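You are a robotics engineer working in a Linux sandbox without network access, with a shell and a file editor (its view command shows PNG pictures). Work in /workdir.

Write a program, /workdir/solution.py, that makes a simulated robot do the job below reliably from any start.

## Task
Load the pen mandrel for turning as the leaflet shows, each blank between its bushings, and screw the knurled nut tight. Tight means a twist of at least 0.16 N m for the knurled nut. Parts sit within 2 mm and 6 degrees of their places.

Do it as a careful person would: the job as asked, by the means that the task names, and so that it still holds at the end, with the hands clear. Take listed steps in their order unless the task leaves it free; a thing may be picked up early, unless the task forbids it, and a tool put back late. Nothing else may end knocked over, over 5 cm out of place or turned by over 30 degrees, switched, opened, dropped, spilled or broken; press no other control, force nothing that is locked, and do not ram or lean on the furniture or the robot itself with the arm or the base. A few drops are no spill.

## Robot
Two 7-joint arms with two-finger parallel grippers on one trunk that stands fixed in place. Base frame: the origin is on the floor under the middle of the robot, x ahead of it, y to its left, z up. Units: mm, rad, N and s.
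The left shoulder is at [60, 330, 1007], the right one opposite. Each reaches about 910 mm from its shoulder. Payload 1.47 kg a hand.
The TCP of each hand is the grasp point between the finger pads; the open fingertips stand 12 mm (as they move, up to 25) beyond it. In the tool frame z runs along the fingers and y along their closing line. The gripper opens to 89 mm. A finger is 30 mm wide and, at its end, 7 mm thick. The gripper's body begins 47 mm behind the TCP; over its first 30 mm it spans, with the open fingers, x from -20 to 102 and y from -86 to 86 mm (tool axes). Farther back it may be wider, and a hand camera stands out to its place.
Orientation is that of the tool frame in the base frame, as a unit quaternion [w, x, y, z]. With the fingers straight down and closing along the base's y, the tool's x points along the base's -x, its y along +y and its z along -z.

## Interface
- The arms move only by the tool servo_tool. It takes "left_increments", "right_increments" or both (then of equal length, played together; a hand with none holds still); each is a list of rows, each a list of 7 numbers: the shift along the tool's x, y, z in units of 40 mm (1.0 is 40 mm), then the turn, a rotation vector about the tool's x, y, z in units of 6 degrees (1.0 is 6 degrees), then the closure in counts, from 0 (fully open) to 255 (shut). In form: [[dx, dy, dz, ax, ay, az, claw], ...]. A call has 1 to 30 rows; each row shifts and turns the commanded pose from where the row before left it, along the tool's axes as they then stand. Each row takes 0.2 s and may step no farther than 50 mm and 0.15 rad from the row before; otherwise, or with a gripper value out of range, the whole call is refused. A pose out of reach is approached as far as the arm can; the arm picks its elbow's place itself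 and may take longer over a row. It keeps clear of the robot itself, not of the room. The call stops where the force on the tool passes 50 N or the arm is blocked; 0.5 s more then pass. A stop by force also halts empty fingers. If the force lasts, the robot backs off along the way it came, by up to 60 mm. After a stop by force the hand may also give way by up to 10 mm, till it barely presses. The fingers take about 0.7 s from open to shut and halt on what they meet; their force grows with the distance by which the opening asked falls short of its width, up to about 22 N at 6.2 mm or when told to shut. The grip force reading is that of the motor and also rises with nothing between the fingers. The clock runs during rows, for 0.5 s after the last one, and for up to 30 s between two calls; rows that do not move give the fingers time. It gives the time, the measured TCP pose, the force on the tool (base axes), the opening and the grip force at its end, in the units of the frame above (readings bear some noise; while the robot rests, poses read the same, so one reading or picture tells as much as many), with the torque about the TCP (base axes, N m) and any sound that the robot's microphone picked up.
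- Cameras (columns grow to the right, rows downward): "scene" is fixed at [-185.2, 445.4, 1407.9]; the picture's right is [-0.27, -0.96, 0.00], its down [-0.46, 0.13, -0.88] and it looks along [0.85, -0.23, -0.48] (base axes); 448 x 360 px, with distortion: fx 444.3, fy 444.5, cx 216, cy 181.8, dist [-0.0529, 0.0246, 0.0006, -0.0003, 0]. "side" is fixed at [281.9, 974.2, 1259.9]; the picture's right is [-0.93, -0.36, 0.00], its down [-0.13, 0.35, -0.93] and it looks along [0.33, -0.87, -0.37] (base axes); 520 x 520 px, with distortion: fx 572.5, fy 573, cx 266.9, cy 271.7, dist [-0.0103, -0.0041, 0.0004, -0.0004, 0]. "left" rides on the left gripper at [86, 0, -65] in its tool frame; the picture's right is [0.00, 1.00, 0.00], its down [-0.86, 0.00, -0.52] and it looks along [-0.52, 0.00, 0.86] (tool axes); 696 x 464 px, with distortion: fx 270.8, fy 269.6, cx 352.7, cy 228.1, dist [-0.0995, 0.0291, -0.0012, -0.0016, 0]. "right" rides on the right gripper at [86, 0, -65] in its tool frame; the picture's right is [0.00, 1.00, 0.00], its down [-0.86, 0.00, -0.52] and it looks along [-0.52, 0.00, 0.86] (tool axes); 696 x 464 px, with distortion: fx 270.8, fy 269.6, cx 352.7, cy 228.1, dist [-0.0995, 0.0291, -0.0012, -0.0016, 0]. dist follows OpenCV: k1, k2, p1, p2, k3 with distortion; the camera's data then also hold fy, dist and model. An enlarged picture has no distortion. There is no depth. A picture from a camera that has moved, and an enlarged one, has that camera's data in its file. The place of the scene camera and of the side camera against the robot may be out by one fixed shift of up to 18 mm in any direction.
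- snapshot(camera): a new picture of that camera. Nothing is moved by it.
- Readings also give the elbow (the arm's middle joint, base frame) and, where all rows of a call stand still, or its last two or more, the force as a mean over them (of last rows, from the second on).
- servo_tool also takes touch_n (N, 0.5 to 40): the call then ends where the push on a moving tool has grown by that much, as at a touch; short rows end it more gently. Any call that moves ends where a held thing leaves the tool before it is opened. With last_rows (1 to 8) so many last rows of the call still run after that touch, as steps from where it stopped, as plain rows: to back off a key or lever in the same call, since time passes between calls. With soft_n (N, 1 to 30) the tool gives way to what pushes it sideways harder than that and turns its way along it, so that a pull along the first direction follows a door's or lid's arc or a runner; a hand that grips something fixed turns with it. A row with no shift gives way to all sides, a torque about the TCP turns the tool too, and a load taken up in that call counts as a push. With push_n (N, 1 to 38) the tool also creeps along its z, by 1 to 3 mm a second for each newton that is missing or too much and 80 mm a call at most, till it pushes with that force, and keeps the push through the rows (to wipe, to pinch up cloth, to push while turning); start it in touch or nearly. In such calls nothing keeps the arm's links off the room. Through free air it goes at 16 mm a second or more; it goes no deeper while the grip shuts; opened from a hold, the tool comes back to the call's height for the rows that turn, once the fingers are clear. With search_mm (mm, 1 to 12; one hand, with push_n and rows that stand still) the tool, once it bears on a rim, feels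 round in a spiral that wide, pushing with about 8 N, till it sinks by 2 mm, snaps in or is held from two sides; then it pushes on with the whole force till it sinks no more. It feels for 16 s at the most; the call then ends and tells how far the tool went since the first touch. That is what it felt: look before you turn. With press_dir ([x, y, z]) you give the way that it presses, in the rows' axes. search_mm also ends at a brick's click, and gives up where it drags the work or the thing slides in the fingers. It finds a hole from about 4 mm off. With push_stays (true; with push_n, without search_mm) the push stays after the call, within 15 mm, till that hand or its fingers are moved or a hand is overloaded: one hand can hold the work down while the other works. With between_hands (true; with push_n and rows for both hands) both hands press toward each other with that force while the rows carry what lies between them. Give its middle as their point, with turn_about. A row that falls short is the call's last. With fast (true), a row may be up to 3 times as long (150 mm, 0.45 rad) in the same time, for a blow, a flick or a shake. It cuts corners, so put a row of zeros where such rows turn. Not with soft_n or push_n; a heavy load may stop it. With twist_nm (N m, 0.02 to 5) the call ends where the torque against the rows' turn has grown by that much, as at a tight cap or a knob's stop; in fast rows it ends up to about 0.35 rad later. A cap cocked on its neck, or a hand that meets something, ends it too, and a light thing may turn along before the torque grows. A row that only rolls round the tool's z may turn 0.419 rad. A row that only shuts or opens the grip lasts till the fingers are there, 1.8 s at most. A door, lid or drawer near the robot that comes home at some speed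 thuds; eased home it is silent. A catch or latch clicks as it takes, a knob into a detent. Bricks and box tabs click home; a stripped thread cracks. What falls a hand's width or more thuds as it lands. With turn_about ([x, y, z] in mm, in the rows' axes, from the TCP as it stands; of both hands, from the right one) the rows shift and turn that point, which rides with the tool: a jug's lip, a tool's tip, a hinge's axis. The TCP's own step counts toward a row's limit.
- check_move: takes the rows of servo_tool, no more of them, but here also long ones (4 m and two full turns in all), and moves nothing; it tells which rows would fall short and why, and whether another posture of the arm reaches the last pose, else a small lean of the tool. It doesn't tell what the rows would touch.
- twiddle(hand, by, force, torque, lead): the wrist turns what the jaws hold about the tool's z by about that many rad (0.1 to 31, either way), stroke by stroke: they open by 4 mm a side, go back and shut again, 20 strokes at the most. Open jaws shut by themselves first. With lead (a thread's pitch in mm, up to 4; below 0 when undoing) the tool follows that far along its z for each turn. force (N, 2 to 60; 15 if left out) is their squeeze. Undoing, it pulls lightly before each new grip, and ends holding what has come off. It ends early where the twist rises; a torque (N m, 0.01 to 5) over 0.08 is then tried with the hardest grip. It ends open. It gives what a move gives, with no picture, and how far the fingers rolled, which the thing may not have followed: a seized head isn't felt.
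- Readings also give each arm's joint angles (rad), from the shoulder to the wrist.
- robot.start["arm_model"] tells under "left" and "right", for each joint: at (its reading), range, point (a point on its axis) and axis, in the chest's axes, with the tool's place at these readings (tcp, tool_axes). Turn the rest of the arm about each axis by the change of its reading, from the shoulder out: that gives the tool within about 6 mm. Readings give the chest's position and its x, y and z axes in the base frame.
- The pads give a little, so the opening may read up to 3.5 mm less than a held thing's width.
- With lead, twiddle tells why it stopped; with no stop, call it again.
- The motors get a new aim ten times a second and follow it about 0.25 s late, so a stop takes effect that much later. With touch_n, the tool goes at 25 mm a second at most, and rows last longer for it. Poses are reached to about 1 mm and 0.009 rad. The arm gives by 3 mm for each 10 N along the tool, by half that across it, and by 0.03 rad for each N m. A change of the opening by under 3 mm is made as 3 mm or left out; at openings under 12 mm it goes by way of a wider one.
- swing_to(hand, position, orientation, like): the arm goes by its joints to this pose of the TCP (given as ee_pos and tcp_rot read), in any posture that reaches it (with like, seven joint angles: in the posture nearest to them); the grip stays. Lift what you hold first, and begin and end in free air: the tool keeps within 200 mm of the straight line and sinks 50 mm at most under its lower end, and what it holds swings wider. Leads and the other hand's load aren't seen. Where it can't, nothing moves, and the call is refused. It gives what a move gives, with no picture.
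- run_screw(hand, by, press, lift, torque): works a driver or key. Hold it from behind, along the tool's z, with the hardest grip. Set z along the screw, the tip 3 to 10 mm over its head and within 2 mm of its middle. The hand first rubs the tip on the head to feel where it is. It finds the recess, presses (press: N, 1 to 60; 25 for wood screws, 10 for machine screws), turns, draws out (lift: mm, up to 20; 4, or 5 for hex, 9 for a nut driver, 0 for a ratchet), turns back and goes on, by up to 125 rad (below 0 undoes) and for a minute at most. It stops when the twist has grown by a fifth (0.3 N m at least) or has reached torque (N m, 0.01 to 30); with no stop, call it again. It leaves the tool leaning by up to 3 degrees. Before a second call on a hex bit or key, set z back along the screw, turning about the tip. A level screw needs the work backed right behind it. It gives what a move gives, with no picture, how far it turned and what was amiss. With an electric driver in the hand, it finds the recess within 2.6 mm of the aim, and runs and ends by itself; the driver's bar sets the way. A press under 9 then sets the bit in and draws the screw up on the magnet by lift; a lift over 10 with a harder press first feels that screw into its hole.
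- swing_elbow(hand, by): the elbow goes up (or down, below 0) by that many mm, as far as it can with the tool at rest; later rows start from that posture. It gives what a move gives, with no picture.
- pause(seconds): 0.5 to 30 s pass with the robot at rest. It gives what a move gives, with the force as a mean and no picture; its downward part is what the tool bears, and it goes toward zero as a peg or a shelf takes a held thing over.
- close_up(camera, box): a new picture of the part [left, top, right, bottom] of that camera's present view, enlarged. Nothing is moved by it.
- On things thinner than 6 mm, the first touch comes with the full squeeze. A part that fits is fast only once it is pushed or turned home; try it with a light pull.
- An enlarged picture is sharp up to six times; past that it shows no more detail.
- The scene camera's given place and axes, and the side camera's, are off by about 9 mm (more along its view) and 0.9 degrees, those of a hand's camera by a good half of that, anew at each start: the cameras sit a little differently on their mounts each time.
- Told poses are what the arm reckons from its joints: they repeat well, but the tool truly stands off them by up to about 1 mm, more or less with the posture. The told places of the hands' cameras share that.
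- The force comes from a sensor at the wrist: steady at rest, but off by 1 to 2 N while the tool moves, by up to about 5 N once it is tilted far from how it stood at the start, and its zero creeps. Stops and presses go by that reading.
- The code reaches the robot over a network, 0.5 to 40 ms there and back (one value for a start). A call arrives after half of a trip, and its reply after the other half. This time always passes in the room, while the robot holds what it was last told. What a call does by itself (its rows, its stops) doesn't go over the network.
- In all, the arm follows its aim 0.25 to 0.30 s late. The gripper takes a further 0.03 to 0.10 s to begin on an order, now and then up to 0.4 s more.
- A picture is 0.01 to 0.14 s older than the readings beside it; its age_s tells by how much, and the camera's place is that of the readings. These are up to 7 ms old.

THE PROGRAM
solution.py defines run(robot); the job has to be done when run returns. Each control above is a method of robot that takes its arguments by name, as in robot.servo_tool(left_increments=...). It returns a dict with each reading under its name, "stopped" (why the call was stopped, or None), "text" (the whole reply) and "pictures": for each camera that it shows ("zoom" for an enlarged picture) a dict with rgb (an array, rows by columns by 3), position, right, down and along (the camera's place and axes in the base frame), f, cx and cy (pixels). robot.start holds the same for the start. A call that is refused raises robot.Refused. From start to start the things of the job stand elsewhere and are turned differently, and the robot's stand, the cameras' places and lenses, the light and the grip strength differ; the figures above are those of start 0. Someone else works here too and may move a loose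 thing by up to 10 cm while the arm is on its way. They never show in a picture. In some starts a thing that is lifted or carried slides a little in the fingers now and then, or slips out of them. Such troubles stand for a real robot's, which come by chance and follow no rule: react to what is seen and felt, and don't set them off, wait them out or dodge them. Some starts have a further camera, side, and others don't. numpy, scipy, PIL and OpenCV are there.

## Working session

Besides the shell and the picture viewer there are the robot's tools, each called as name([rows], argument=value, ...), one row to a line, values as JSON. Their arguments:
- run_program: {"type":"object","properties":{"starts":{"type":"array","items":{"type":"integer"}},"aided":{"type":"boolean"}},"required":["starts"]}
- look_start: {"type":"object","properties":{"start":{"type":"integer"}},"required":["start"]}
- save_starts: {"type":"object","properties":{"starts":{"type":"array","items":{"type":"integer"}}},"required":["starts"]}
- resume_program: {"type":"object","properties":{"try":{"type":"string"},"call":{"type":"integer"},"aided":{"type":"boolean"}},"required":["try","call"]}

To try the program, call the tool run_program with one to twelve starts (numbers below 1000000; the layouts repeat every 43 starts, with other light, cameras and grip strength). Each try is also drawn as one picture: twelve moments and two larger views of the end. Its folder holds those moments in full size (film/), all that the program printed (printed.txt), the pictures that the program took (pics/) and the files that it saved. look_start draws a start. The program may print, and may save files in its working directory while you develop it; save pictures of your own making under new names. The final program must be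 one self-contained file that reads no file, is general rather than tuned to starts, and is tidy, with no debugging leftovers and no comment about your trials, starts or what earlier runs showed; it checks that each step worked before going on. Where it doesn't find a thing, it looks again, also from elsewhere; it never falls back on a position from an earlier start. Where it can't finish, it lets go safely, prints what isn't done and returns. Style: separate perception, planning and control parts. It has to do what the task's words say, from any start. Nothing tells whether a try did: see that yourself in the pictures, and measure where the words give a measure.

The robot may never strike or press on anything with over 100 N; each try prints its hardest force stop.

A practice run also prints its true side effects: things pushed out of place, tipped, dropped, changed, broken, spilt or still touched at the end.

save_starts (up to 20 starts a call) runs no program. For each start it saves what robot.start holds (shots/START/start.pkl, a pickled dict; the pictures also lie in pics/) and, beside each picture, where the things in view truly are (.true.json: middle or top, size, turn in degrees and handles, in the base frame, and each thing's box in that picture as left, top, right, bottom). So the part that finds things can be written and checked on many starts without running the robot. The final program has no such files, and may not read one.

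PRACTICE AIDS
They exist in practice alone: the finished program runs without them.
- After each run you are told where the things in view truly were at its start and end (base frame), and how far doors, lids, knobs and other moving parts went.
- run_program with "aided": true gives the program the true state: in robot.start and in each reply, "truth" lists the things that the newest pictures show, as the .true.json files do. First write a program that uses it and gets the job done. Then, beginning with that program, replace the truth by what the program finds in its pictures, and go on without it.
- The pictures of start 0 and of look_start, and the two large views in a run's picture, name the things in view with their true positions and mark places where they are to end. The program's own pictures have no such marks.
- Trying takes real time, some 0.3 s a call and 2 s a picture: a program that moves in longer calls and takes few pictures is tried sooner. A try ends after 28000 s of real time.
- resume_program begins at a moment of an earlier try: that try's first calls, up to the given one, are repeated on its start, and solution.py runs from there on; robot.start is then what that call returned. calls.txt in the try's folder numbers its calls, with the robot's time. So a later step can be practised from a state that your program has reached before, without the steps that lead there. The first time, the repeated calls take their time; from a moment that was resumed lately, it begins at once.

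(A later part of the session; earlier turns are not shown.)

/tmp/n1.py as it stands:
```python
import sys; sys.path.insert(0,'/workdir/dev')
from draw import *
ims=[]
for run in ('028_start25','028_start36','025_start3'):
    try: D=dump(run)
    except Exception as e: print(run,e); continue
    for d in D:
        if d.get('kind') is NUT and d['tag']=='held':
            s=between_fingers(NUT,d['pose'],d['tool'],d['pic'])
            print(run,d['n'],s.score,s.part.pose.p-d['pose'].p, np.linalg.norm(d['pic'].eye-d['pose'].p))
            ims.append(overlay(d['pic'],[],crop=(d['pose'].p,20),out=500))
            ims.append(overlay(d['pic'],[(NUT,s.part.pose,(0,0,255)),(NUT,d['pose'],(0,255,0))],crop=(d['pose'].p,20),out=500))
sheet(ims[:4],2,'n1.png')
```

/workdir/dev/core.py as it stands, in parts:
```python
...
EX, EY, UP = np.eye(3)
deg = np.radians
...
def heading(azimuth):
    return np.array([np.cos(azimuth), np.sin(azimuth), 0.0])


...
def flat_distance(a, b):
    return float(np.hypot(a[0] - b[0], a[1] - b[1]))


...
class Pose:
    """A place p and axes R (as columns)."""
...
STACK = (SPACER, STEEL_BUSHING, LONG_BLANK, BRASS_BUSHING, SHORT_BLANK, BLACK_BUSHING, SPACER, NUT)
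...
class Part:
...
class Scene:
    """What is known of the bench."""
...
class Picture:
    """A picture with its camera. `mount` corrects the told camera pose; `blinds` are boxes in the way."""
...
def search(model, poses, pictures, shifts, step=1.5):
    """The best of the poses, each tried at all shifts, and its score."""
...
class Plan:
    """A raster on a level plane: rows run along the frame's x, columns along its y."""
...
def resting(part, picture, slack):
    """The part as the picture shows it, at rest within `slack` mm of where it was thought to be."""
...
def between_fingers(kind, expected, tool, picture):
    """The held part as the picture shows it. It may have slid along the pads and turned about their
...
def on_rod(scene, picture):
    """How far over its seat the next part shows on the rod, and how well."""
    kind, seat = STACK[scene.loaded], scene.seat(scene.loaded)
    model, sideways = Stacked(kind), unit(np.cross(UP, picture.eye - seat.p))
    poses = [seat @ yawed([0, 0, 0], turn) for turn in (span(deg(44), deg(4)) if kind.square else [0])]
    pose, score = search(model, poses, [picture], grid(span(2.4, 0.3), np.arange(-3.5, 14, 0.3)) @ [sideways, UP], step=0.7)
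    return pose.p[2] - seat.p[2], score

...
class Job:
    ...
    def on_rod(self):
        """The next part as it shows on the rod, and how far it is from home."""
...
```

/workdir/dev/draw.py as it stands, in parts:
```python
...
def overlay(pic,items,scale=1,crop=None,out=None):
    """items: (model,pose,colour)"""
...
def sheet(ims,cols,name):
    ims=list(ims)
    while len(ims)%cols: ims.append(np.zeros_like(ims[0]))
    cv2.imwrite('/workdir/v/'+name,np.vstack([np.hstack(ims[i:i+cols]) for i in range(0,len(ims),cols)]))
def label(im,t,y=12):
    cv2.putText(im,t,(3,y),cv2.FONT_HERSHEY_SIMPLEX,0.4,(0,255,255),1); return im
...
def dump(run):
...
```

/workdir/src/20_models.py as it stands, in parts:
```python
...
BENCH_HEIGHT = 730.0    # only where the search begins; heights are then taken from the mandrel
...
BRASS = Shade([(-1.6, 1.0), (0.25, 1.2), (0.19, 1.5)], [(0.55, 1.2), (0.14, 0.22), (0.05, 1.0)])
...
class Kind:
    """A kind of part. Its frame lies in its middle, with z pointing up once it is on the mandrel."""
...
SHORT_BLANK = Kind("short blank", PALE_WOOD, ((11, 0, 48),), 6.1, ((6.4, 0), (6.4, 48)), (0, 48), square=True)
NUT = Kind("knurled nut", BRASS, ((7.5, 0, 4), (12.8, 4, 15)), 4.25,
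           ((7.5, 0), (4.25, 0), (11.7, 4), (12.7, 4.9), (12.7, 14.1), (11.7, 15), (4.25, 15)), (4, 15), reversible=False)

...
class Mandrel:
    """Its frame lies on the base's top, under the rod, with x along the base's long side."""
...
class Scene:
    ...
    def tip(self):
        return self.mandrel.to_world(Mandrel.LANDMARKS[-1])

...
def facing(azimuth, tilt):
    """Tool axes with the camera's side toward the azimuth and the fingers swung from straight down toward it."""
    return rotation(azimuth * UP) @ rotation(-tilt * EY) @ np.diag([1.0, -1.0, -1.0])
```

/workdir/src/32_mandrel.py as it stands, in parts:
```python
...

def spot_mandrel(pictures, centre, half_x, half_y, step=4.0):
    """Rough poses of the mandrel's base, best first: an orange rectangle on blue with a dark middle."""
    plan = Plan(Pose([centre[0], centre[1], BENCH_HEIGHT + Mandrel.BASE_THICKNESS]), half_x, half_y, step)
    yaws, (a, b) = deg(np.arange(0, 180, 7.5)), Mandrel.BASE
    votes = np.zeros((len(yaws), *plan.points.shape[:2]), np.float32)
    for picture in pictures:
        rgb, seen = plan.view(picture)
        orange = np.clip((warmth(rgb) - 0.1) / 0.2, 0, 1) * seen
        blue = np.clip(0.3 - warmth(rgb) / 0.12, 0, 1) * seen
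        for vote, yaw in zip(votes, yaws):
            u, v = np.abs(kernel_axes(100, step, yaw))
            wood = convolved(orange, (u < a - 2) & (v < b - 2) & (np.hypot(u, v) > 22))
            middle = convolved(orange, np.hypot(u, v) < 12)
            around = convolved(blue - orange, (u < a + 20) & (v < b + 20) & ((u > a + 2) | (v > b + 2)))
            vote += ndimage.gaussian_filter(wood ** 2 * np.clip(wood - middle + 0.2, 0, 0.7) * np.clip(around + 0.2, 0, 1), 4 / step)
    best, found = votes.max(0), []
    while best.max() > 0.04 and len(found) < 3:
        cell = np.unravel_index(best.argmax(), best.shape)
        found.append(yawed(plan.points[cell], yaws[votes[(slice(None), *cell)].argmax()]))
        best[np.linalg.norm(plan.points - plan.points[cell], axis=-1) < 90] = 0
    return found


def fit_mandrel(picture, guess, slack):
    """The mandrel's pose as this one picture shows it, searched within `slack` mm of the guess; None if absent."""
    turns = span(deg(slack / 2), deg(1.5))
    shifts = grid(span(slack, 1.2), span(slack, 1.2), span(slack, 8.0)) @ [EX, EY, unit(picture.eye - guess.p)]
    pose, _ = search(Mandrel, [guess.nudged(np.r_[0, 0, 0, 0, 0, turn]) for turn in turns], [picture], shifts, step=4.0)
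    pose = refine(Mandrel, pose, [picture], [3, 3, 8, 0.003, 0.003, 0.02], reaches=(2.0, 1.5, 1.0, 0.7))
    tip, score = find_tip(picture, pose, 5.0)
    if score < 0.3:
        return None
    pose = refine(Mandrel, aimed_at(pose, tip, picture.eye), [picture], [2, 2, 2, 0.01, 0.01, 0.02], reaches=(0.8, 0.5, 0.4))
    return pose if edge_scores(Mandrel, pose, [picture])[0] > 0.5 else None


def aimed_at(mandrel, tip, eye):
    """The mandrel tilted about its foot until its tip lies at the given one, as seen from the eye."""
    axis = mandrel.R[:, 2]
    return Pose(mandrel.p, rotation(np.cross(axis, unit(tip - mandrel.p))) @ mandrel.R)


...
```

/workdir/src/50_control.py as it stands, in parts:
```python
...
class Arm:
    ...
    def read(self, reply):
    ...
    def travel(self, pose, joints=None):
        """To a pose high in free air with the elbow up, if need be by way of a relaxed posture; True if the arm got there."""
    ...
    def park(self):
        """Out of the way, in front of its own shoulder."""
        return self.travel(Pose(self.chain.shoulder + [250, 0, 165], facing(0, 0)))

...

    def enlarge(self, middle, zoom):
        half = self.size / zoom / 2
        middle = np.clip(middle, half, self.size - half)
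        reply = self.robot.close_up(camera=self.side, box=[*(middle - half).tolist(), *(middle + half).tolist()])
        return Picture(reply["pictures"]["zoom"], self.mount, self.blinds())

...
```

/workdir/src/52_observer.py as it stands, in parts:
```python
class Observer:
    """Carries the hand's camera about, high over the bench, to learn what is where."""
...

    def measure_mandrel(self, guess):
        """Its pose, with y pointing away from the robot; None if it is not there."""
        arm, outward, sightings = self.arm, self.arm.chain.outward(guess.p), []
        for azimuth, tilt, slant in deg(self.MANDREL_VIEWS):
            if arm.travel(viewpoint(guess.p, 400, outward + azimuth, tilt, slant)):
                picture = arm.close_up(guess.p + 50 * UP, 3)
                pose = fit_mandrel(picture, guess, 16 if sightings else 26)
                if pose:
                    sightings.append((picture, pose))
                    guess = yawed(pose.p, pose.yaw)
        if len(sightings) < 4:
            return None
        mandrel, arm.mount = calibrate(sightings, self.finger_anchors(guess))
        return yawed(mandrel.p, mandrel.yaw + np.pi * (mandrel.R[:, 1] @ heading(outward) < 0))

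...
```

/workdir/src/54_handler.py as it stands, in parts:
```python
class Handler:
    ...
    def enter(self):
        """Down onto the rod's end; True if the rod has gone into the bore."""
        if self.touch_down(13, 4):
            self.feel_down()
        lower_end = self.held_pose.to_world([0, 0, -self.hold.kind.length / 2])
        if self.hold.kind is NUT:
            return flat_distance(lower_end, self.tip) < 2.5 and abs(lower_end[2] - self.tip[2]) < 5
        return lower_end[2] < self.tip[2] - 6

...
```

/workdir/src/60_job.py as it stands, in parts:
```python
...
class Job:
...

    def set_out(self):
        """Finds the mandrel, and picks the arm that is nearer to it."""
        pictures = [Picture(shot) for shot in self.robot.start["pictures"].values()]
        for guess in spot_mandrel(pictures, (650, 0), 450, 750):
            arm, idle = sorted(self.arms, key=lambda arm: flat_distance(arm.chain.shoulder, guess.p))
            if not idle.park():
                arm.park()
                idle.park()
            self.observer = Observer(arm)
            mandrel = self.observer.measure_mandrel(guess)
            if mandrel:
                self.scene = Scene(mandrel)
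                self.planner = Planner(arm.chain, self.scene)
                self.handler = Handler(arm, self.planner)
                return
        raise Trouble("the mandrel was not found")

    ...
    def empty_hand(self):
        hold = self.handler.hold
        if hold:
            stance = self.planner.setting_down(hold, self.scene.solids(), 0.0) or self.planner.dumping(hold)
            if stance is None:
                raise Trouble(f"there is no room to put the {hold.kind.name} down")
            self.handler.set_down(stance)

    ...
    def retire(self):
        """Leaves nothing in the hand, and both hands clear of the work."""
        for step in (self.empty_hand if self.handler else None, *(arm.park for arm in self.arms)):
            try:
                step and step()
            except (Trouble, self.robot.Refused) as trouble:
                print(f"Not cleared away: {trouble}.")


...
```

```bash
cd /workdir && python3 - <<'E'
import re
def sub(f,a,b):
    s=open(f).read(); assert s.count(a)==1,(f,a,s.count(a)); open(f,'w').write(s.replace(a,b))
sub('src/20_models.py','''NUT = Kind("knurled nut", BRASS, ((7.5, 0, 4), (12.8, 4, 15)), 4.25,
           ((7.5, 0), (4.25, 0), (11.7, 4), (12.7, 4.9), (12.7, 14.1), (11.7, 15), (4.25, 15)), (4, 15), reversible=False)''',
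'''NUT = Kind("knurled nut", BRASS, ((7.5, 0, 4), (12.8, 4, 15)), 4.3,
           ((7.5, 0), (4.3, 0), (12.1, 4), (12.8, 4.8), (12.8, 14.2), (12.1, 15), (4.35, 15)), (4, 15), reversible=False)''')
sub('src/32_mandrel.py','aimed_at(pose, tip, picture.eye)','aimed_at(pose, tip)')
sub('src/32_mandrel.py','''def aimed_at(mandrel, tip, eye):
    """The mandrel tilted about its foot until its tip lies at the given one, as seen from the eye."""''','''def aimed_at(mandrel, tip):
    """The mandrel tilted about its foot until its rod points at the given tip."""''')
sub('src/54_handler.py','abs(lower_end[2] - self.tip[2]) < 5','-6 < lower_end[2] - self.tip[2] < 7')
sub('src/50_control.py','''    def enlarge(self, middle, zoom):''','''    def snapshot(self):
        return Picture(self.robot.snapshot(camera=self.side)["pictures"][self.side])

    def enlarge(self, middle, zoom):''')
sub('src/52_observer.py','''    def measure_mandrel(self, guess):''','''    def look_round(self):
        """Wide pictures of all that lies before the arm."""
        arm, pictures = self.arm, []
        for azimuth in deg([-30, 0, 30]):
            if arm.travel(Pose(arm.chain.shoulder + 400 * heading(azimuth) + 150 * UP, facing(azimuth, deg(45)))):
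                pictures.append(arm.snapshot())
        arm.park()
        return pictures

    def measure_mandrel(self, guess):''')
sub('src/60_job.py','''    def set_out(self):
        """Finds the mandrel, and picks the arm that is nearer to it."""
        pictures = [Picture(shot) for shot in self.robot.start["pictures"].values()]
        for guess in spot_mandrel(pictures, (650, 0), 450, 750):
            arm, idle = sorted(self.arms, key=lambda arm: flat_distance(arm.chain.shoulder, guess.p))
            if not idle.park():
                arm.park()
                idle.park()
''','''    def park(self, first, second):
        """Parks the first arm; if the second is in its way, that one too."""
        if not first.park():
            second.park()
            first.park()

    def mandrel_guesses(self):
        """Where the mandrel may be: by the first pictures, then by each hand's look round."""
        yield from spot_mandrel([Picture(shot) for shot in self.robot.start["pictures"].values()])
        for arm, idle in (self.arms, self.arms[::-1]):
            self.park(idle, arm)
            yield from spot_mandrel(Observer(arm).look_round())

    def set_out(self):
        """Finds the mandrel, and picks the arm that is nearer to it."""
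        for guess in self.mandrel_guesses():
            arm, idle = sorted(self.arms, key=lambda arm: flat_distance(arm.chain.shoulder, guess.p))
            self.park(idle, arm)
''')
sub('src/60_job.py','''        for step in (self.empty_hand if self.handler else None, *(arm.park for arm in self.arms)):
            try:
                step and step()
''','''        for step in [self.empty_hand] + [arm.park for arm in self.arms]:
            try:
                step()
''')
sub('src/60_job.py','''        hold = self.handler.hold
        if hold:''','''        hold = self.handler and self.handler.hold
        if hold:''')
sub('src/32_mandrel.py','''def spot_mandrel(pictures, centre, half_x, half_y, step=4.0):
    """Rough poses of the mandrel's base, best first: an orange rectangle on blue with a dark middle."""
    plan = Plan(Pose([centre[0], centre[1], BENCH_HEIGHT + Mandrel.BASE_THICKNESS]), half_x, half_y, step)''','''def spot_mandrel(pictures, step=4.0):
    """Rough poses of the mandrel's base, best first: an orange rectangle on blue with a dark middle."""
    plan = Plan(Pose([650, 0, BENCH_HEIGHT + Mandrel.BASE_THICKNESS]), 450, 750, step)''')
E
dev/build.sh dev/spy.py; python3 /tmp/n1.py; sed -n 1,40p dev/t_parts.py
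```

```text
028_start25 240 0.46296361386334217 [ 0.09 -0.5  -0.01] 133.80361305507947
028_start36 235 0.40602362923035173 [-1.   -0.94 -0.04] 130.449605836771
025_start3 244 0.26955564574358637 [ 0.22  0.1  -0.21] 122.7910361801869
025_start3 248 0.3395852386748159 [ 2.22 -1.54  3.52] 128.92846287998293
025_start3 289 0.29654675897625515 [-0.23 -1.03  0.22] 122.11167221608464
025_start3 293 0.3290258541239601 [-1.19 -0.36 -0.97] 122.0668615942402
025_start3 334 0.27780952370443757 [ 0.06  0.15 -0.04] 123.09902181249348
025_start3 338 0.3235507288577328 [-0.15 -0.41 -0.04] 125.98881604602455
025_start3 373 0.2915464764461832 [-0.1  -0.21  0.06] 122.63926089194464
import sys,time; sys.path.insert(0,'/workdir/dev')
from draw import *
PartFinder.LIKELY=0.0
bad=[]
for s in ([int(a) for a in sys.argv[1:]] or surveys()):
    d=load(s); sc=Scene(d['M']); sv=Survey(d['views'],sc); sc.fixtures=find_fixtures(sv); t0=time.time()
    pf=PartFinder(sv); F=pf.find_all(STACK); P=true_parts(d); out=f'{s} {time.time()-t0:4.1f}s'
    for f in F:
        c=[p for p in P if p.kind is f.part.kind]
        if not c: out+=' | notruth'; continue
        p=min(c,key=lambda p:np.linalg.norm(p.pose.p-f.part.pose.p)); e=np.linalg.norm(p.pose.p-f.part.pose.p)
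        a=p.axis@f.part.axis; a=np.degrees(np.arccos(min(1,abs(a) if p.kind.reversible or abs(p.axis[2])<.9 else a)))
        if abs(p.axis[2])<.9: a=abs(np.degrees(np.arccos(abs(p.axis[2]))-np.arccos(abs(f.part.axis[2]))))
        flag=e>6 or a>8
        out+=f' |{p.kind.name[:3]} {f.score:.2f}'+(f' **{e:.0f}mm {a:.0f}d' if flag else '')
        if flag or f.score<0.27:
            for q in sv.pictures_of(p.pose.p-20*UP)[:3]: bad.append(label(overlay(q,[(p.kind,f.part.pose,(0,255,0))],crop=(p.pose.p,45 if p.kind.square else 22),out=180),f'{s} {p.kind.name}'))
    print(out,flush=True)
if bad: sheet(bad[:45],9,'a.png')
```

run_program(starts=[172,173,180,177], aided=true)

```text
start 172: the program ran to its end; ended at 605 s after 274 calls; force stops 0; side effects: none; picture: runs/029_start172/film.png
truly, at the start (base frame, mm): spacer middle [503.0, 310.0, 737.0], turned 5.0 degrees; steel bushing middle [477.0, 468.0, 754.0], turned 27.0 degrees; long pen blank middle [732.0, 272.0, 753.0], turned 45.0 degrees; brass bushing middle [496.0, 441.0, 758.0], turned -68.0 degrees; short pen blank middle [744.0, 165.0, 769.0], turned -108.0 degrees; black bushing middle [523.0, 396.0, 754.0], turned -45.0 degrees; spacer middle [473.0, 363.0, 737.0], turned -66.0 degrees; knurled nut middle [559.0, 433.0, 752.0], turned -45.0 degrees
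truly, at the end (base frame, mm): spacer middle [663.0, 310.0, 771.0], turned -10.0 degrees; steel bushing middle [663.0, 309.0, 787.0], turned 71.0 degrees; long pen blank middle [663.0, 309.0, 819.0], turned -135.0 degrees; brass bushing middle [663.0, 310.0, 854.0], turned -112.0 degrees; short pen blank middle [664.0, 310.0, 884.0], turned -135.0 degrees; black bushing middle [663.0, 310.0, 910.0], turned -60.0 degrees; spacer middle [663.0, 310.0, 927.0], turned -51.0 degrees; knurled nut middle [663.0, 310.0, 942.0], turned 171.0 degrees
2 0.73] turn 0.0 lean 0 err [-0.4  -0.02 -1.21] true tilt 0
[233   405s] resting 0.33 shift [0.41 0.45 0.97] turn 0.0 lean 180 err [-0.04  0.31 -0.97] true tilt 0
[245   422s] between_fingers 0.47 shift [0.45 0.02 0.15] turn [ 0.   -0.39  0.  ] err [-0.51  0.28 -1.95] true tilt 1
[245   422s] find_tip [0.32 0.21 0.  ] 0.84
[251   430s] touch_down True over goal 0.2
[252   436s] feel_down over goal 0.1 lateral [ 0.06 -0.06] F [-1.75 -0.24  5.17]
[256   442s] on_rod knurled nut [7.6  0.53] err [-0.24 -0.46 -9.7 ] true tilt 0
[264   515s] twiddle 18.675 [662.7, 309.6, 964.1]
[265   583s] twiddle 14.818 [663.1, 310.1, 960.5]
[265   583s] twiddle stopped: the twist at the wrist rose to the torque asked for
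[266   594s] twiddle 0.017 [663.0, 310.1, 960.4]
[266   594s] twiddle stopped: the twist at the wrist rose to the torque asked for
[270   601s] on_rod knurled nut [0.7  0.55] err [-0.24 -0.46 -2.7 ] true tilt 0
The mandrel is loaded and its nut is tight.
............................................................................................................................................................................................................................................................................................................................................................................................................................................................................................................................................................................................................................................................................................................................................................................................................................................................................................................................................................................................................................................................................................................................................................................................................................................................................................................................................................................................................................................................................................................................................................
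[272   605s] END loaded 8 cpu 48

start 173: the program ran to its end; ended at 595 s after 273 calls; force stops 0; side effects: none; picture: runs/029_start173/film.png
truly, at the start (base frame, mm): spacer middle [649.0, -134.0, 752.0], turned 5.0 degrees; steel bushing middle [568.0, -71.0, 754.0], turned -77.0 degrees; long pen blank middle [783.0, -382.0, 774.0], turned -129.0 degrees; brass bushing middle [579.0, -120.0, 758.0], turned -77.0 degrees; short pen blank middle [751.0, -455.0, 769.0], turned -116.0 degrees; black bushing middle [592.0, -221.0, 738.0], turned 14.0 degrees; spacer middle [578.0, -369.0, 737.0], turned 137.0 degrees; knurled nut middle [649.0, -172.0, 752.0], turned 94.0 degrees
truly, at the end (base frame, mm): spacer middle [688.0, -250.0, 771.0], turned 70.0 degrees; steel bushing middle [688.0, -250.0, 787.0], turned -108.0 degrees; long pen blank middle [688.0, -250.0, 819.0], turned -180.0 degrees; brass bushing middle [688.0, -250.0, 854.0], turned -82.0 degrees; short pen blank middle [688.0, -250.0, 884.0], turned -90.0 degrees; black bushing middle [688.0, -250.0, 910.0], turned 61.0 degrees; spacer middle [688.0, -250.0, 927.0], turned 140.0 degrees; knurled nut middle [688.0, -250.0, 942.0], turned -36.0 degrees
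01s] between_fingers 0.47 shift [0.14 0.28 0.07] turn [-0.06 -0.25  0.  ] err [ 0.09  0.14 -0.01] true tilt 1
[243   401s] find_tip [-0.15  0.2   0.  ] 0.73
[245   403s] between_fingers 0.46 shift [0.28 0.09 0.05] turn [-0.07 -0.15  0.  ] err [-0.18  0.46 -0.11] true tilt 0
[245   403s] find_tip [-0.11  0.33  0.  ] 0.74
[251   412s] touch_down True over goal 0.5
[252   429s] feel_down over goal 0.2 lateral [ 0.44 -0.3 ] F [-0.22 -0.65  4.11]
[256   434s] on_rod knurled nut [7.9  0.76] err [ 0.14 -0.27 -8.26] true tilt 0
[262   506s] twiddle 18.675 [687.8, -249.7, 963.8]
[263   572s] twiddle 14.364 [688.1, -250.0, 960.7]
[263   572s] twiddle stopped: the twist at the wrist rose to the torque asked for
[264   584s] twiddle 0.017 [688.1, -250.1, 960.6]
[264   584s] twiddle stopped: the twist at the wrist rose to the torque asked for
[268   591s] on_rod knurled nut [1.3  0.76] err [ 0.14 -0.27 -1.26] true tilt 0
The mandrel is loaded and its nut is tight.
..........................................................................................................................................................................................................................................................................................................................................................................................................................................................................................................................................................................................................................................................................................................................................................................................................................................................................................................................................................................................................................................................................................................................................................................................................................................................................................................................................................................................................................................................................................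..................................................................
[270   595s] END loaded 8 cpu 36

start 180: the program ran to its end; ended at 686 s after 359 calls; force stops 0; side effects: none; picture: runs/029_start180/film.png
truly, at the start (base frame, mm): spacer middle [658.0, 407.0, 737.0], turned -42.0 degrees; steel bushing middle [470.0, 474.0, 754.0], turned -57.0 degrees; long pen blank middle [723.0, 143.0, 774.0], turned -83.0 degrees; brass bushing middle [497.0, 432.0, 758.0], turned -57.0 degrees; short pen blank middle [731.0, 83.0, 769.0], turned -83.0 degrees; black bushing middle [559.0, 330.0, 739.0], turned 73.0 degrees; spacer middle [674.0, 419.0, 737.0], turned 125.0 degrees; knurled nut middle [588.0, 412.0, 752.0], turned 121.0 degrees; bushing board middle [519.0, 446.0, 743.0], turned -57.0 degrees
truly, at the end (base frame, mm): spacer middle [663.0, 310.0, 771.0], turned 20.0 degrees; steel bushing middle [664.0, 310.0, 787.0], turned -49.0 degrees; long pen blank middle [664.0, 310.0, 819.0], turned -136.0 degrees; brass bushing middle [663.0, 309.0, 854.0], turned -102.0 degrees; short pen blank middle [663.0, 309.0, 884.0], turned -135.0 degrees; black bushing middle [663.0, 309.0, 910.0], turned 58.0 degrees; spacer middle [663.0, 309.0, 927.0], turned -135.0 degrees; knurled nut middle [663.0, 310.0, 942.0], turned -24.0 degrees
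n 0.0 lean 0 err [ 0.07 -0.37 -0.33] true tilt 0
[319   494s] resting 0.35 shift [-0.   -0.51  0.6 ] turn 0.0 lean 180 err [ 0.47 -0.09 -0.16] true tilt 0
[330   508s] between_fingers 0.42 shift [ 0.13 -0.3   0.04] turn [-0.07 -0.22  0.  ] err [-0.44  0.06 -0.21] true tilt 0
[330   508s] find_tip [-0.2  -0.14  0.  ] 0.67
[336   515s] touch_down True over goal -0.1
[337   520s] feel_down over goal -0.2 lateral [-0.06 -0.01] F [-1.42  0.46  4.96]
[341   526s] on_rod knurled nut [7.   0.68] err [ 0.59 -0.03 -8.28] true tilt 0
[347   598s] twiddle 18.675 [663.2, 309.9, 964.6]
[348   664s] twiddle 14.818 [663.1, 309.4, 961.2]
[348   664s] twiddle stopped: the twist at the wrist rose to the torque asked for
[349   676s] twiddle 0.017 [663.2, 309.2, 961.1]
[349   676s] twiddle stopped: the twist at the wrist rose to the torque asked for
[353   682s] on_rod knurled nut [1.   0.71] err [ 0.59 -0.03 -1.28] true tilt 0
The mandrel is loaded and its nut is tight.
..........................................................................................................................................................................................................................................................................................................................................................................................................................................................................................................................................................................................................................................................................................................................................................................................................................................................................................................................................................................................................................................................................................................................................................................................................................................................................................................................................................................................................................................................................................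..................................................................
[355   686s] END loaded 8 cpu 49

start 177: the program ran to its end; ended at 859 s after 488 calls; force stops 0; side effects: none; picture: runs/029_start177/film.png
truly, at the start (base frame, mm): spacer middle [740.0, 327.0, 737.0], turned 74.0 degrees; steel bushing middle [467.0, 425.0, 754.0], turned -15.0 degrees; long pen blank middle [702.0, 172.0, 774.0], turned -56.0 degrees; brass bushing middle [493.0, 427.0, 758.0], turned 12.0 degrees; short pen blank middle [736.0, 122.0, 769.0], turned -56.0 degrees; black bushing middle [563.0, 399.0, 754.0], turned -15.0 degrees; spacer middle [426.0, 405.0, 737.0], turned -48.0 degrees; knurled nut middle [577.0, 449.0, 752.0], turned -15.0 degrees
truly, at the end (base frame, mm): spacer middle [663.0, 309.0, 771.0], turned 68.0 degrees; steel bushing middle [663.0, 310.0, 787.0], turned 3.0 degrees; long pen blank middle [663.0, 310.0, 819.0], turned -45.0 degrees; brass bushing middle [663.0, 310.0, 854.0], turned -31.0 degrees; short pen blank middle [663.0, 310.0, 884.0], turned -45.0 degrees; black bushing middle [663.0, 309.0, 910.0], turned -33.0 degrees; spacer middle [663.0, 309.0, 927.0], turned -62.0 degrees; knurled nut middle [663.0, 310.0, 942.0], turned -161.0 degrees
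 0.0 lean 0 err [-1.35  1.17 -2.81] true tilt 0
[451   666s] resting 0.35 shift [-1.79  0.36 -0.11] turn 0.0 lean 180 err [-1.29  1.19 -2.64] true tilt 0
[463   682s] between_fingers 0.50 shift [ 0.29 -0.61  0.03] turn [-0.04  0.28 -0.  ] err [-0.76  1.22 -3.31] true tilt 0
[463   682s] find_tip [-0.07 -0.06  0.  ] 0.91
[469   689s] touch_down True over goal 0.2
[470   696s] feel_down over goal -0.1 lateral [-0.18  0.28] F [-0.27  0.42  3.92]
[474   702s] on_rod knurled nut [7.9 0.6] err [  0.85   0.1  -10.95] true tilt 0
[479   770s] twiddle 18.675 [663.7, 310.5, 962.6]
[480   837s] twiddle 14.835 [663.0, 310.9, 958.6]
[480   837s] twiddle stopped: the twist at the wrist rose to the torque asked for
[481   848s] twiddle 0.017 [663.1, 311.2, 958.8]
[481   848s] twiddle stopped: the twist at the wrist rose to the torque asked for
[485   856s] on_rod knurled nut [0.7  0.61] err [ 0.85  0.1  -3.95] true tilt 0
The mandrel is loaded and its nut is tight.
...........................................................................................................................................................................................................................................................................................................................................................................................................................................................................................................................................................................................................................................................................................................................................................................................................................................................................................................................................................................................................................................................................................................................................................................................................................................................................................................................................................................................................................................................................................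.................................................................
[487   859s] END loaded 8 cpu 109
```

```bash
cd /workdir && cat > dev/dig.py <<'E'
import sys,glob,re
import numpy as np
def vec(l,k):
    m=re.search(k+r' \[([^\]]*)\]',l); return np.array(m.group(1).split(),float) if m else np.zeros(3)
for pat in sys.argv[1:]:
  for f in sorted(glob.glob(f'/workdir/runs/{pat}*/printed.txt')):
    print('==',f.split('/')[3]); prev=''; rods=[]; flips=[]; tw=0
    for l in open(f):
        l=l.rstrip()
        if not l or l.startswith('....'): continue
        w=l.split(']',1)[-1].split(); k=w[0] if w else ''; show=True
        if k=='calibrate': show='views 6 anchors 1' not in l
        elif k=='find_all': l=l[:13]+' survey '+'; '.join(s for s in l[22:].split('; ') if ' 0deg' not in s or float(s.split()[-1])<.4)+f" n={l.count('deg')}"
        elif k=='transfer': show='bench' in l or 'NONE' in l or max(map(float,re.findall(r' c ([\d.]+)',l)))>6 or 'drop 0' not in l
        elif k=='resting':
            if prev.split(']',1)[-1].split()[0]=='resting' and prev[:5]==l[:5]: flips.append(prev.split()[prev.split().index('resting')+1]+'/'+w[1]); show=False
            else: show=float(w[1])<.33 or np.abs(vec(l,'shift')).max()>2.5
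        elif k=='between_fingers': show=float(w[1])<.3 or np.abs(vec(l,'shift')).max()>2 or np.abs(vec(l,'turn')).max()>3 or int(w[-1] if w[-1].isdigit() else 0)>3
        elif k=='find_tip': show=float(w[-1])>.5 and np.abs(vec(l,'find_tip')).max()>1
        elif k=='touch_down': show='True' in l and 'goal' in l and float(w[-1])>2 or ' z ' in l
        elif k=='feel_down': show=float(w[3])>1.5
        elif k=='on_rod':
            v=vec(l,'(?:spacer|bushing|blank|nut)'); rods.append(f'{v[0]:.1f}:{v[1]:.2f}'); show=False
        elif k=='travel': show='False' in l
        elif k=='swing_elbow': show=False
        elif k=='twiddle':
            show='stopped' in l and 'torque asked' not in l
            if 'stopped' not in l: tw+=float(w[1]) if w[1]!='None' else 0
        if show: print(l[:210])
        prev=l
    print('   rod',' '.join(rods),'| flips',' '.join(flips),f'| twiddle {tw:.1f}')
E
python3 dev/dig.py 029
```

```text
== 029_start172
[ 33    38s]  survey long blank [732. 272. 750.] 62deg 0.36 n=8
[ 62   103s] transfer steel bushing: tilt 45 az -64 c 1.7 way 1 w 14+16 -> rod tilt 45 az 2 c 2.4 way 1 drop 30
[ 83   139s] touch_down True over goal 162.4
[ 84   150s] feel_down over goal 82.5 lateral [-0.4   0.18] F [-0.04 -0.28  0.09]
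[ 96   170s] identify long blank 0.42 [731.32 272.1  751.14] lean 62 err [-0.68  0.1  -1.86] true tilt 63
[217   381s] between_fingers 0.40 shift [-0.06 -0.8   0.01] turn [-0.03  0.06 -0.  ] err [-0.69  0.24 -1.93] true tilt 180
[219   384s] between_fingers 0.39 shift [ 0.23 -0.17  0.  ] turn [ 0.06 -0.03 -0.  ] err [-0.01  0.25 -1.12] true tilt 180
The mandrel is loaded and its nut is tight.
[272   605s] END loaded 8 cpu 48
   rod 0.1:0.75 -0.5:0.72 1.0:0.69 -0.5:0.65 -0.2:0.74 -0.5:0.75 -0.5:0.69 7.6:0.53 0.7:0.55 | flips 0.59/0.24 0.66/0.52 0.54/0.33 | twiddle 33.5
== 029_start173
[ 33    37s]  survey brass bushing [ 579. -120.  757.] 0deg 0.39; short blank [ 752. -455.  769.] 0deg 0.37; black bushing [ 593. -221.  738.] 90deg 0.30; steel bushing [567. -72. 754.] 0deg 0.39 n=8
[ 79   125s] touch_down True over goal 162.6
[ 80   134s] feel_down over goal 83.1 lateral [-0.67 -0.05] F [-0.26 -0.41 -0.22]
[164   265s] touch_down True over goal 3.9
[176   291s] identify black bushing 0.35 [ 592.25 -220.87  737.26] lean 90 err [ 0.25  0.13 -0.74] true tilt 90
[221   364s] touch_down True over goal 21.3
The mandrel is loaded and its nut is tight.
[270   595s] END loaded 8 cpu 36
   rod 1.0:0.72 0.4:0.71 1.6:0.66 0.7:0.73 -0.5:0.77 1.0:0.74 0.4:0.74 7.9:0.76 1.3:0.76 | flips 0.50/0.25 0.68/0.30 0.51/0.34 | twiddle 33.1
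== 029_start177
[ 33    36s]  survey  n=8
[ 33    36s] transfer spacer: tilt 45 az 91 c 5.1 way 2 w 15+5 -> rod tilt 45 az -44 c 4.1 way 1 drop 45
[ 44    66s] servo_tool stopped: stopped in row 10 (left hand): the held thing left the tool; the commanded pose is now the measured one
[ 45    69s] TROUBLE in take : the spacer slipped out of the fingers
[ 68    82s]  survey spacer [645. 471. 734.] 90deg 0.29 n=8
[ 75   104s] identify spacer 0.33 [645.58 469.45 733.78] lean 90 err [ 0.58 -0.55 -3.22] true tilt 90
[ 75   104s] transfer spacer: tilt -12 az -143 c 7.9 way 1 w 14+16 -> bench lean 90 tilt -0 az 13 c 0.1 way 1 drop 0
[ 79   115s] resting 0.38 shift [0.29 2.66 0.56] turn 0.8 lean 90 err [ 0.88  2.1  -2.66] true tilt 90
[ 84   121s] touch_down True z 761.9
[ 85   124s] TROUBLE in take : the fingers met something on their way to the spacer
[108   138s]  survey brass bushing [493. 428. 755.] 0deg 0.39; spacer [646. 470. 734.] 90deg 0.30; steel bushing [466. 426. 751.] 0deg 0.34 n=8
[115   162s] identify spacer 0.33 [645.17 469.66 733.98] lean 90 err [ 0.17 -0.34 -3.02] true tilt 90
[115   162s] transfer spacer: tilt 25 az 36 c 9.1 way 1 w 14+16 -> bench lean 90 tilt -0 az 14 c 0.1 way 1 drop 0
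[128   182s] servo_tool stopped: stopped in row 10 (left hand): the held thing left the tool; the commanded pose is now the measured one
[129   182s] TROUBLE in take : the spacer slipped out of the fingers
[147   194s]  survey black bushing [563. 400. 752.] 0deg 0.36 n=8
[147   194s] transfer spacer: tilt 12 az -24 c 0.3 way 1 w 15+16 -> bench lean 0 tilt 12 az 13 c 0.1 way 1 drop 0
[162   231s] between_fingers 0.32 shift [-1.54  0.02 -1.07] turn [ 0.06 -3.24 -0.01] err [-1.14  0.64 -2.83] true tilt 180
[180   259s] between_fingers 0.35 shift [-0.15  0.19 -0.01] turn [-0.11 -0.09  0.  ] err [-0.19  0.95 -2.25] true tilt 180
[189   274s] transfer steel bushing: tilt 12 az -13 c 0.3 way 1 w 14+16 -> bench lean 0 tilt 12 az 13 c 0.1 way 1 drop 0
[202   297s] TROUBLE in take : the fingers did not close on the steel bushing
[225   310s]  survey  n=7
[225   310s] transfer steel bushing: tilt 45 az -29 c 6.5 way 2 w 14+16 -> rod tilt 45 az 2 c 2.4 way 1 drop 30
[265   383s] servo_tool stopped: stopped in row 7 (left hand): the held thing left the tool; the commanded pose is now the measured one
[266   384s] TROUBLE in take : the long blank slipped out of the fingers
[289   397s]  survey long blank [820. 255. 739.] 90deg 0.55 n=6
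[296   418s] identify long blank 0.18 [819.45 255.83 737.62] lean 90 err [ 0.45  0.83 -3.38] true tilt 90
[296   418s] transfer long blank: tilt 45 az 69 c 7.1 way 2 w 22+16 -> bench lean 90 tilt 45 az -48 c 0.5 way 1 drop 0
[313   452s] between_fingers 0.49 shift [ 0.    1.7  -0.72] turn [ 0.06 -0.43 -0.01] err [-0.35  1.88 -2.6 ] true tilt 90
[332   483s] between_fingers 0.43 shift [-1.92  0.62 -4.46] turn [0.48 0.62 0.02] err [ 0.45  1.46 -3.13] true tilt 179
[358   525s] find_tip [-1.04  0.67  0.  ] 0.93
[437   644s] between_fingers 0.42 shift [ 0.2   2.04 -0.  ] turn [ 0.11  0.09 -0.  ] err [-0.97  0.41 -2.9 ] true tilt 0
[442   651s] touch_down True over goal 21.1
The mandrel is loaded and its nut is tight.
[487   859s] END loaded 8 cpu 109
   rod -3.5:0.15 -3.2:0.14 -3.5:0.12 -0.2:0.79 2.2:0.22 -0.2:0.73 12.4:0.17 0.7:0.71 0.4:0.74 -0.5:0.76 -0.5:0.80 -0.8:0.75 7.9:0.60 0.7:0.61 | flips 0.46/0.17 0.55/0.25 0.56/0.40 0.52/0.35 | twiddle 33.5
== 029_start180
[ 33    36s]  survey spacer [659. 407. 737.] 90deg 0.38; steel bushing [470. 474. 753.] 0deg 0.39 n=8
[ 40    56s] identify spacer 0.34 [658.39 406.2  737.68] lean 90 err [ 0.39 -0.8   0.68] true tilt 90
[ 40    56s] transfer spacer: tilt -0 az 40 c 1.4 way 1 w 15+16 -> rod tilt 90 az 64 c 1.9 way 1 drop 15
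[ 54    78s] between_fingers 0.17 shift [-1.3  -0.19 -1.24] turn [ 0.02 -0.56 -0.  ] err [-0.3  -0.38 -0.57] true tilt 0
[ 56    80s] between_fingers 0.15 shift [ 0.12 -0.31  0.1 ] turn [ 0.05 -0.21  0.  ] err [ 0.02 -0.31 -0.1 ] true tilt 0
[142   220s] touch_down True over goal 100.1
[143   233s] feel_down over goal 20.5 lateral [-0.45 -0.36] F [-0.02  0.43 -0.25]
[205   333s] resting 0.00 shift [-4.73 -3.9   0.  ] turn 0.0 lean 0 err [  6.73 105.57 -34.78] true tilt 0
[206   335s] TROUBLE in take : the spacer is no longer where it was
[229   350s]  survey spacer [552. 370. 736.] 90deg 0.37 n=2
[236   370s] identify spacer 0.31 [551.92 369.17 736.45] lean 90 err [-0.08  0.17 -0.55] true tilt 90
[236   370s] transfer spacer: tilt 12 az -68 c 3.2 way 1 w 14+16 -> bench lean 90 tilt 0 az -14 c 0.2 way 1 drop 0
[251   395s] between_fingers 0.14 shift [-0.21 -1.65  0.23] turn [ 0.02 -0.    0.01] err [-0.46 -1.12  0.2 ] true tilt 90
[252   398s] TROUBLE in set_down : the spacer cannot be made out between the fingers
[255   403s] between_fingers 0.19 shift [-0.39  1.63  0.24] turn [-0.02  0.   -0.01] err [0.01 1.44 0.2 ] true tilt 90
[282   423s]  survey spacer [576. 568. 736.] 90deg 0.37 n=2
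[289   442s] identify spacer 0.38 [576.48 567.71 736.88] lean 90 err [ 0.48 -0.29 -0.12] true tilt 90
[304   466s] between_fingers 0.35 shift [-0.71 -0.36 -0.69] turn [ 0.04 -0.1  -0.  ] err [-0.92  1.37  0.27] true tilt 180
[310   473s] touch_down True over goal 21.3
The mandrel is loaded and its nut is tight.
[355   686s] END loaded 8 cpu 49
   rod -0.8:0.73 -0.5:0.68 1.3:0.76 0.1:0.75 -0.2:0.80 0.1:0.69 4.6:0.22 4.0:0.23 -0.5:0.82 7.0:0.68 1.0:0.71 | flips 0.51/0.22 0.66/0.55 0.58/0.35 | twiddle 33.5
```

```bash
cd /workdir && grep -v '^\.\.\.' runs/029_start177/printed.txt | sed -n '1,8p;30,42p' | cut -c1-230; sed -n '198,206p' runs/029_start177/calls.txt | cut -c1-260; cat > /tmp/n3.py <<'E'
import sys; sys.path.insert(0,'/workdir/dev')
from draw import *
ims=[]
for run,ns in (('029_start177',(79,193,194,195,196)),('029_start180',(54,56,251,255))):
    D=dump(run); seen=set()
    for d in D:
        if d['n'] in ns and d['n'] not in seen and 'kind' in d:
            seen.add(d['n'])
            s=between_fingers(d['kind'],d['pose'],d['tool'],d['pic']) if d['tag']=='held' else resting(Part(d['kind'],d['pose']),d['pic'],6)
            ims.append(label(overlay(d['pic'],[(d['kind'],s.part.pose,(0,0,255))],crop=(d['pose'].p,22 if d['tag']=='held' else 45),out=400),f"{d['n']} {s.score:.2f}"))
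sheet(ims,3,'n1.png')
E
python3 /tmp/n3.py
```

```text
[ 17    28s] calibrate [663.85 310.1  744.55] yaw 135.0 mount [-5.24  0.81  5.67] [0.18 0.32 0.25] views 6 anchors 1
[ 33    36s] find_all long blank [703. 172. 772.] 0deg 0.48; knurled nut [577. 449. 750.] 0deg 0.60; brass bushing [493. 427. 755.] 0deg 0.47; short blank [736. 122. 767.] 0deg 0.47; spacer [426. 406. 734.] 0deg 0.56; spacer [740.
[ 33    36s] transfer spacer: tilt 45 az 91 c 5.1 way 2 w 15+5 -> rod tilt 45 az -44 c 4.1 way 1 drop 45
[ 38    57s] resting 0.69 shift [0.42 0.12 0.32] turn 0.0 lean 0 err [ 0.04  0.06 -1.77] true tilt 0
[ 44    66s] servo_tool stopped: stopped in row 10 (left hand): the held thing left the tool; the commanded pose is now the measured one
[ 45    69s] TROUBLE in take : the spacer slipped out of the fingers
[ 47    71s] on_rod spacer [-3.5   0.15] err [  18.85 -159.9    30.55] true tilt 90
[ 68    82s] find_all long blank [703. 172. 771.] 0deg 0.49; knurled nut [577. 451. 749.] 0deg 0.47; brass bushing [493. 428. 754.] 0deg 0.45; short blank [736. 123. 767.] 0deg 0.57; spacer [426. 406. 734.] 0deg 0.53; spacer [645.
[180   259s] find_tip [-0.69  0.03  0.  ] 0.93
[183   263s] touch_down False over goal 168.7
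[185   268s] touch_down True over goal 1.0
[189   274s] on_rod spacer [-0.2   0.79] err [ 0.85  1.1  -3.45] true tilt 180
[189   274s] transfer steel bushing: tilt 12 az -13 c 0.3 way 1 w 14+16 -> bench lean 0 tilt 12 az 13 c 0.1 way 1 drop 0
[193   285s] resting 0.46 shift [-1.08  0.41  0.99] turn 0.0 lean 0 err [-1.45  0.99 -1.83] true tilt 0
[193   285s] resting 0.17 shift [ 2.18  0.85 -0.13] turn 0.0 lean 180 err [ 1.81  1.44 -2.94] true tilt 0
[202   297s] TROUBLE in take : the fingers did not close on the steel bushing
[204   300s] on_rod steel bushing [2.2  0.22] err [ 195.85 -115.9    30.05] true tilt 0
[225   310s] find_all long blank [703. 173. 771.] 0deg 0.44; knurled nut [578. 450. 750.] 0deg 0.51; brass bushing [494. 426. 755.] 0deg 0.46; short blank [736. 123. 766.] 0deg 0.44; spacer [426. 406. 735.] 0deg 0.66; black bushin
[225   310s] transfer steel bushing: tilt 45 az -29 c 6.5 way 2 w 14+16 -> rod tilt 45 az 2 c 2.4 way 1 drop 30
[230   332s] resting 0.55 shift [-1.69  0.68  0.09] turn 0.0 lean 0 err [-1.88  1.02 -2.16] true tilt 0
[230   332s] resting 0.25 shift [-2.06  0.46 -0.11] turn 0.0 lean 180 err [-2.25  0.8  -2.36] true tilt 0
198 291.2 s servo_tool
199 292.4 s servo_tool
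200 293.5 s servo_tool
201 294.6 s servo_tool
202 297.2 s servo_tool
203 300.4 s swing_to
204 300.4 s close_up
205 302.0 s servo_tool
206 304.9 s swing_to
```

View /workdir/v/n1.png

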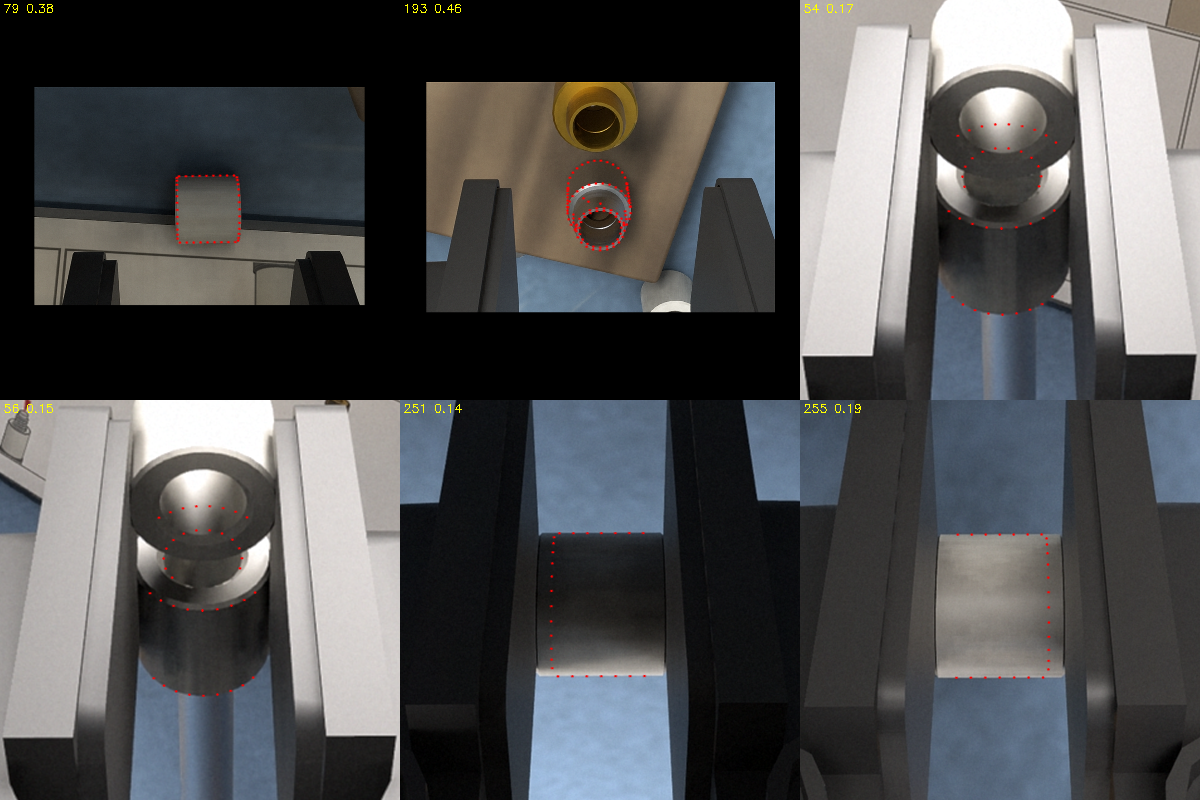

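```bash
cd /workdir && cat dev/t_cal.py; cat dev/t_plan.py; cat > /tmp/n4.py <<'E'
import sys; sys.path.insert(0,'/workdir/dev')
from draw import *
import collections
pres=collections.defaultdict(list); ab=collections.defaultdict(list)
for run in sorted(glob.glob('/workdir/runs/0*/dump.pkl')):
    for d in dump(run.split('/')[3]):
        if d['tag']=='rod':
            sc=Scene(d['M'],loaded=d['loaded']); h,s=on_rod(sc,d['pic'])
            pres[d['loaded']].append(round(s,2))
            if s>0.45 and d['loaded']<7:
                sc.loaded+=1; ab[sc.loaded].append(round(on_rod(sc,d['pic'])[1],2))
for k in range(8): print(STACK[k].name,np.sort(pres[k]),'absent',np.sort(ab[k]))
E
python3 /tmp/n4.py
```

```text
import sys,time; sys.path.insert(0,'/workdir/dev')
from draw import *
for s in surveys():
    d=load(s)
    if 'F' not in d: continue
    sg=[(Picture(shot),Pose(p,R)) for shot,p,R in d['cal'][-1]]
    M0,m0=calibrate(sg)
    shot,p,R,o=d['F']; T=Pose(p,R); f=Fingers(50); pic=Picture(shot,m0); pose,sc=fit_fingers(pic,f,T)
    M1,m1=calibrate(sg,[(pic,T.to_world(f.landmarks),pose.to_world(f.landmarks))])
    out=f'{s} {sc:.2f} dM {M1.p-M0.p} z {M1.p[2]:.1f} dmount {(m1-m0)[:3]} {np.degrees(m1-m0)[3:]}'
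    for M,m in ((M0,m0),(M1,m1)):
        views=[[q.remounted(m) for q in v] for v in d['views']]; E=[]; S=[]
        for pt in true_parts(d):
            if abs(pt.axis[2])<.99: continue
            pics=[q for q in (best_tile(v,pt.pose.p) for v in views) if q]
            g=pt.pose.shifted((M.p[2]-d['M'].p[2])*UP); g,_=search(pt.kind,[g],pics,grid(span(5,.7),span(5,.7),[0])); g=settled(pt.kind,g,pics,(1.5,1,.8))
            E.append((g.p-pt.pose.p)[:2]); S.append(outline_score(pt.kind,g,pics))
        out+=f' | {np.mean(E,0)} {np.mean(S):.2f}'
    print(out)
import sys,time; sys.path.insert(0,'/workdir/dev')
from draw import *
verbose='-v' in sys.argv
for s in ([int(a) for a in sys.argv[1:] if a!='-v'] or surveys()):
    pl=scene(s); sc=pl.scene; out=f'{s}'; t0=time.time()
    for i,k in enumerate(STACK):
        sc.loaded=i
        for n in range(4):
            part=min([p for p in sc.parts if p.kind is k],key=lambda p:flat_distance(p.pose.p,sc.mandrel.p))
            t=pl.transfer(part)
            if verbose or not t or not t.threads or t.cost>8: print('   ',s,k.name,describe(pl,t))
            if not t or t.threads: break
            part.pose=t.placing.part_pose.shifted(-t.placing.drop*UP)
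        out+=f' {t.cost:.1f}/{t.placing.drop}' if t else ' NONE'
        sc.parts.remove(part)
    print(out,f'{time.time()-t0:.0f}s',flush=True)Traceback (most recent call last):
  File "/tmp/n4.py", line 6, in <module>
    for d in dump(run.split('/')[3]):
             ~~~~^^^^^^^^^^^^^^^^^^^
  File "/workdir/dev/draw.py", line 64, in dump
    shot,bl,mount=d['pic']; d['pic']=Picture(shot,mount,[Box(Pose(p,R),h) for p,R,h in bl])
                  ~^^^^^^^
KeyError: 'pic'
```

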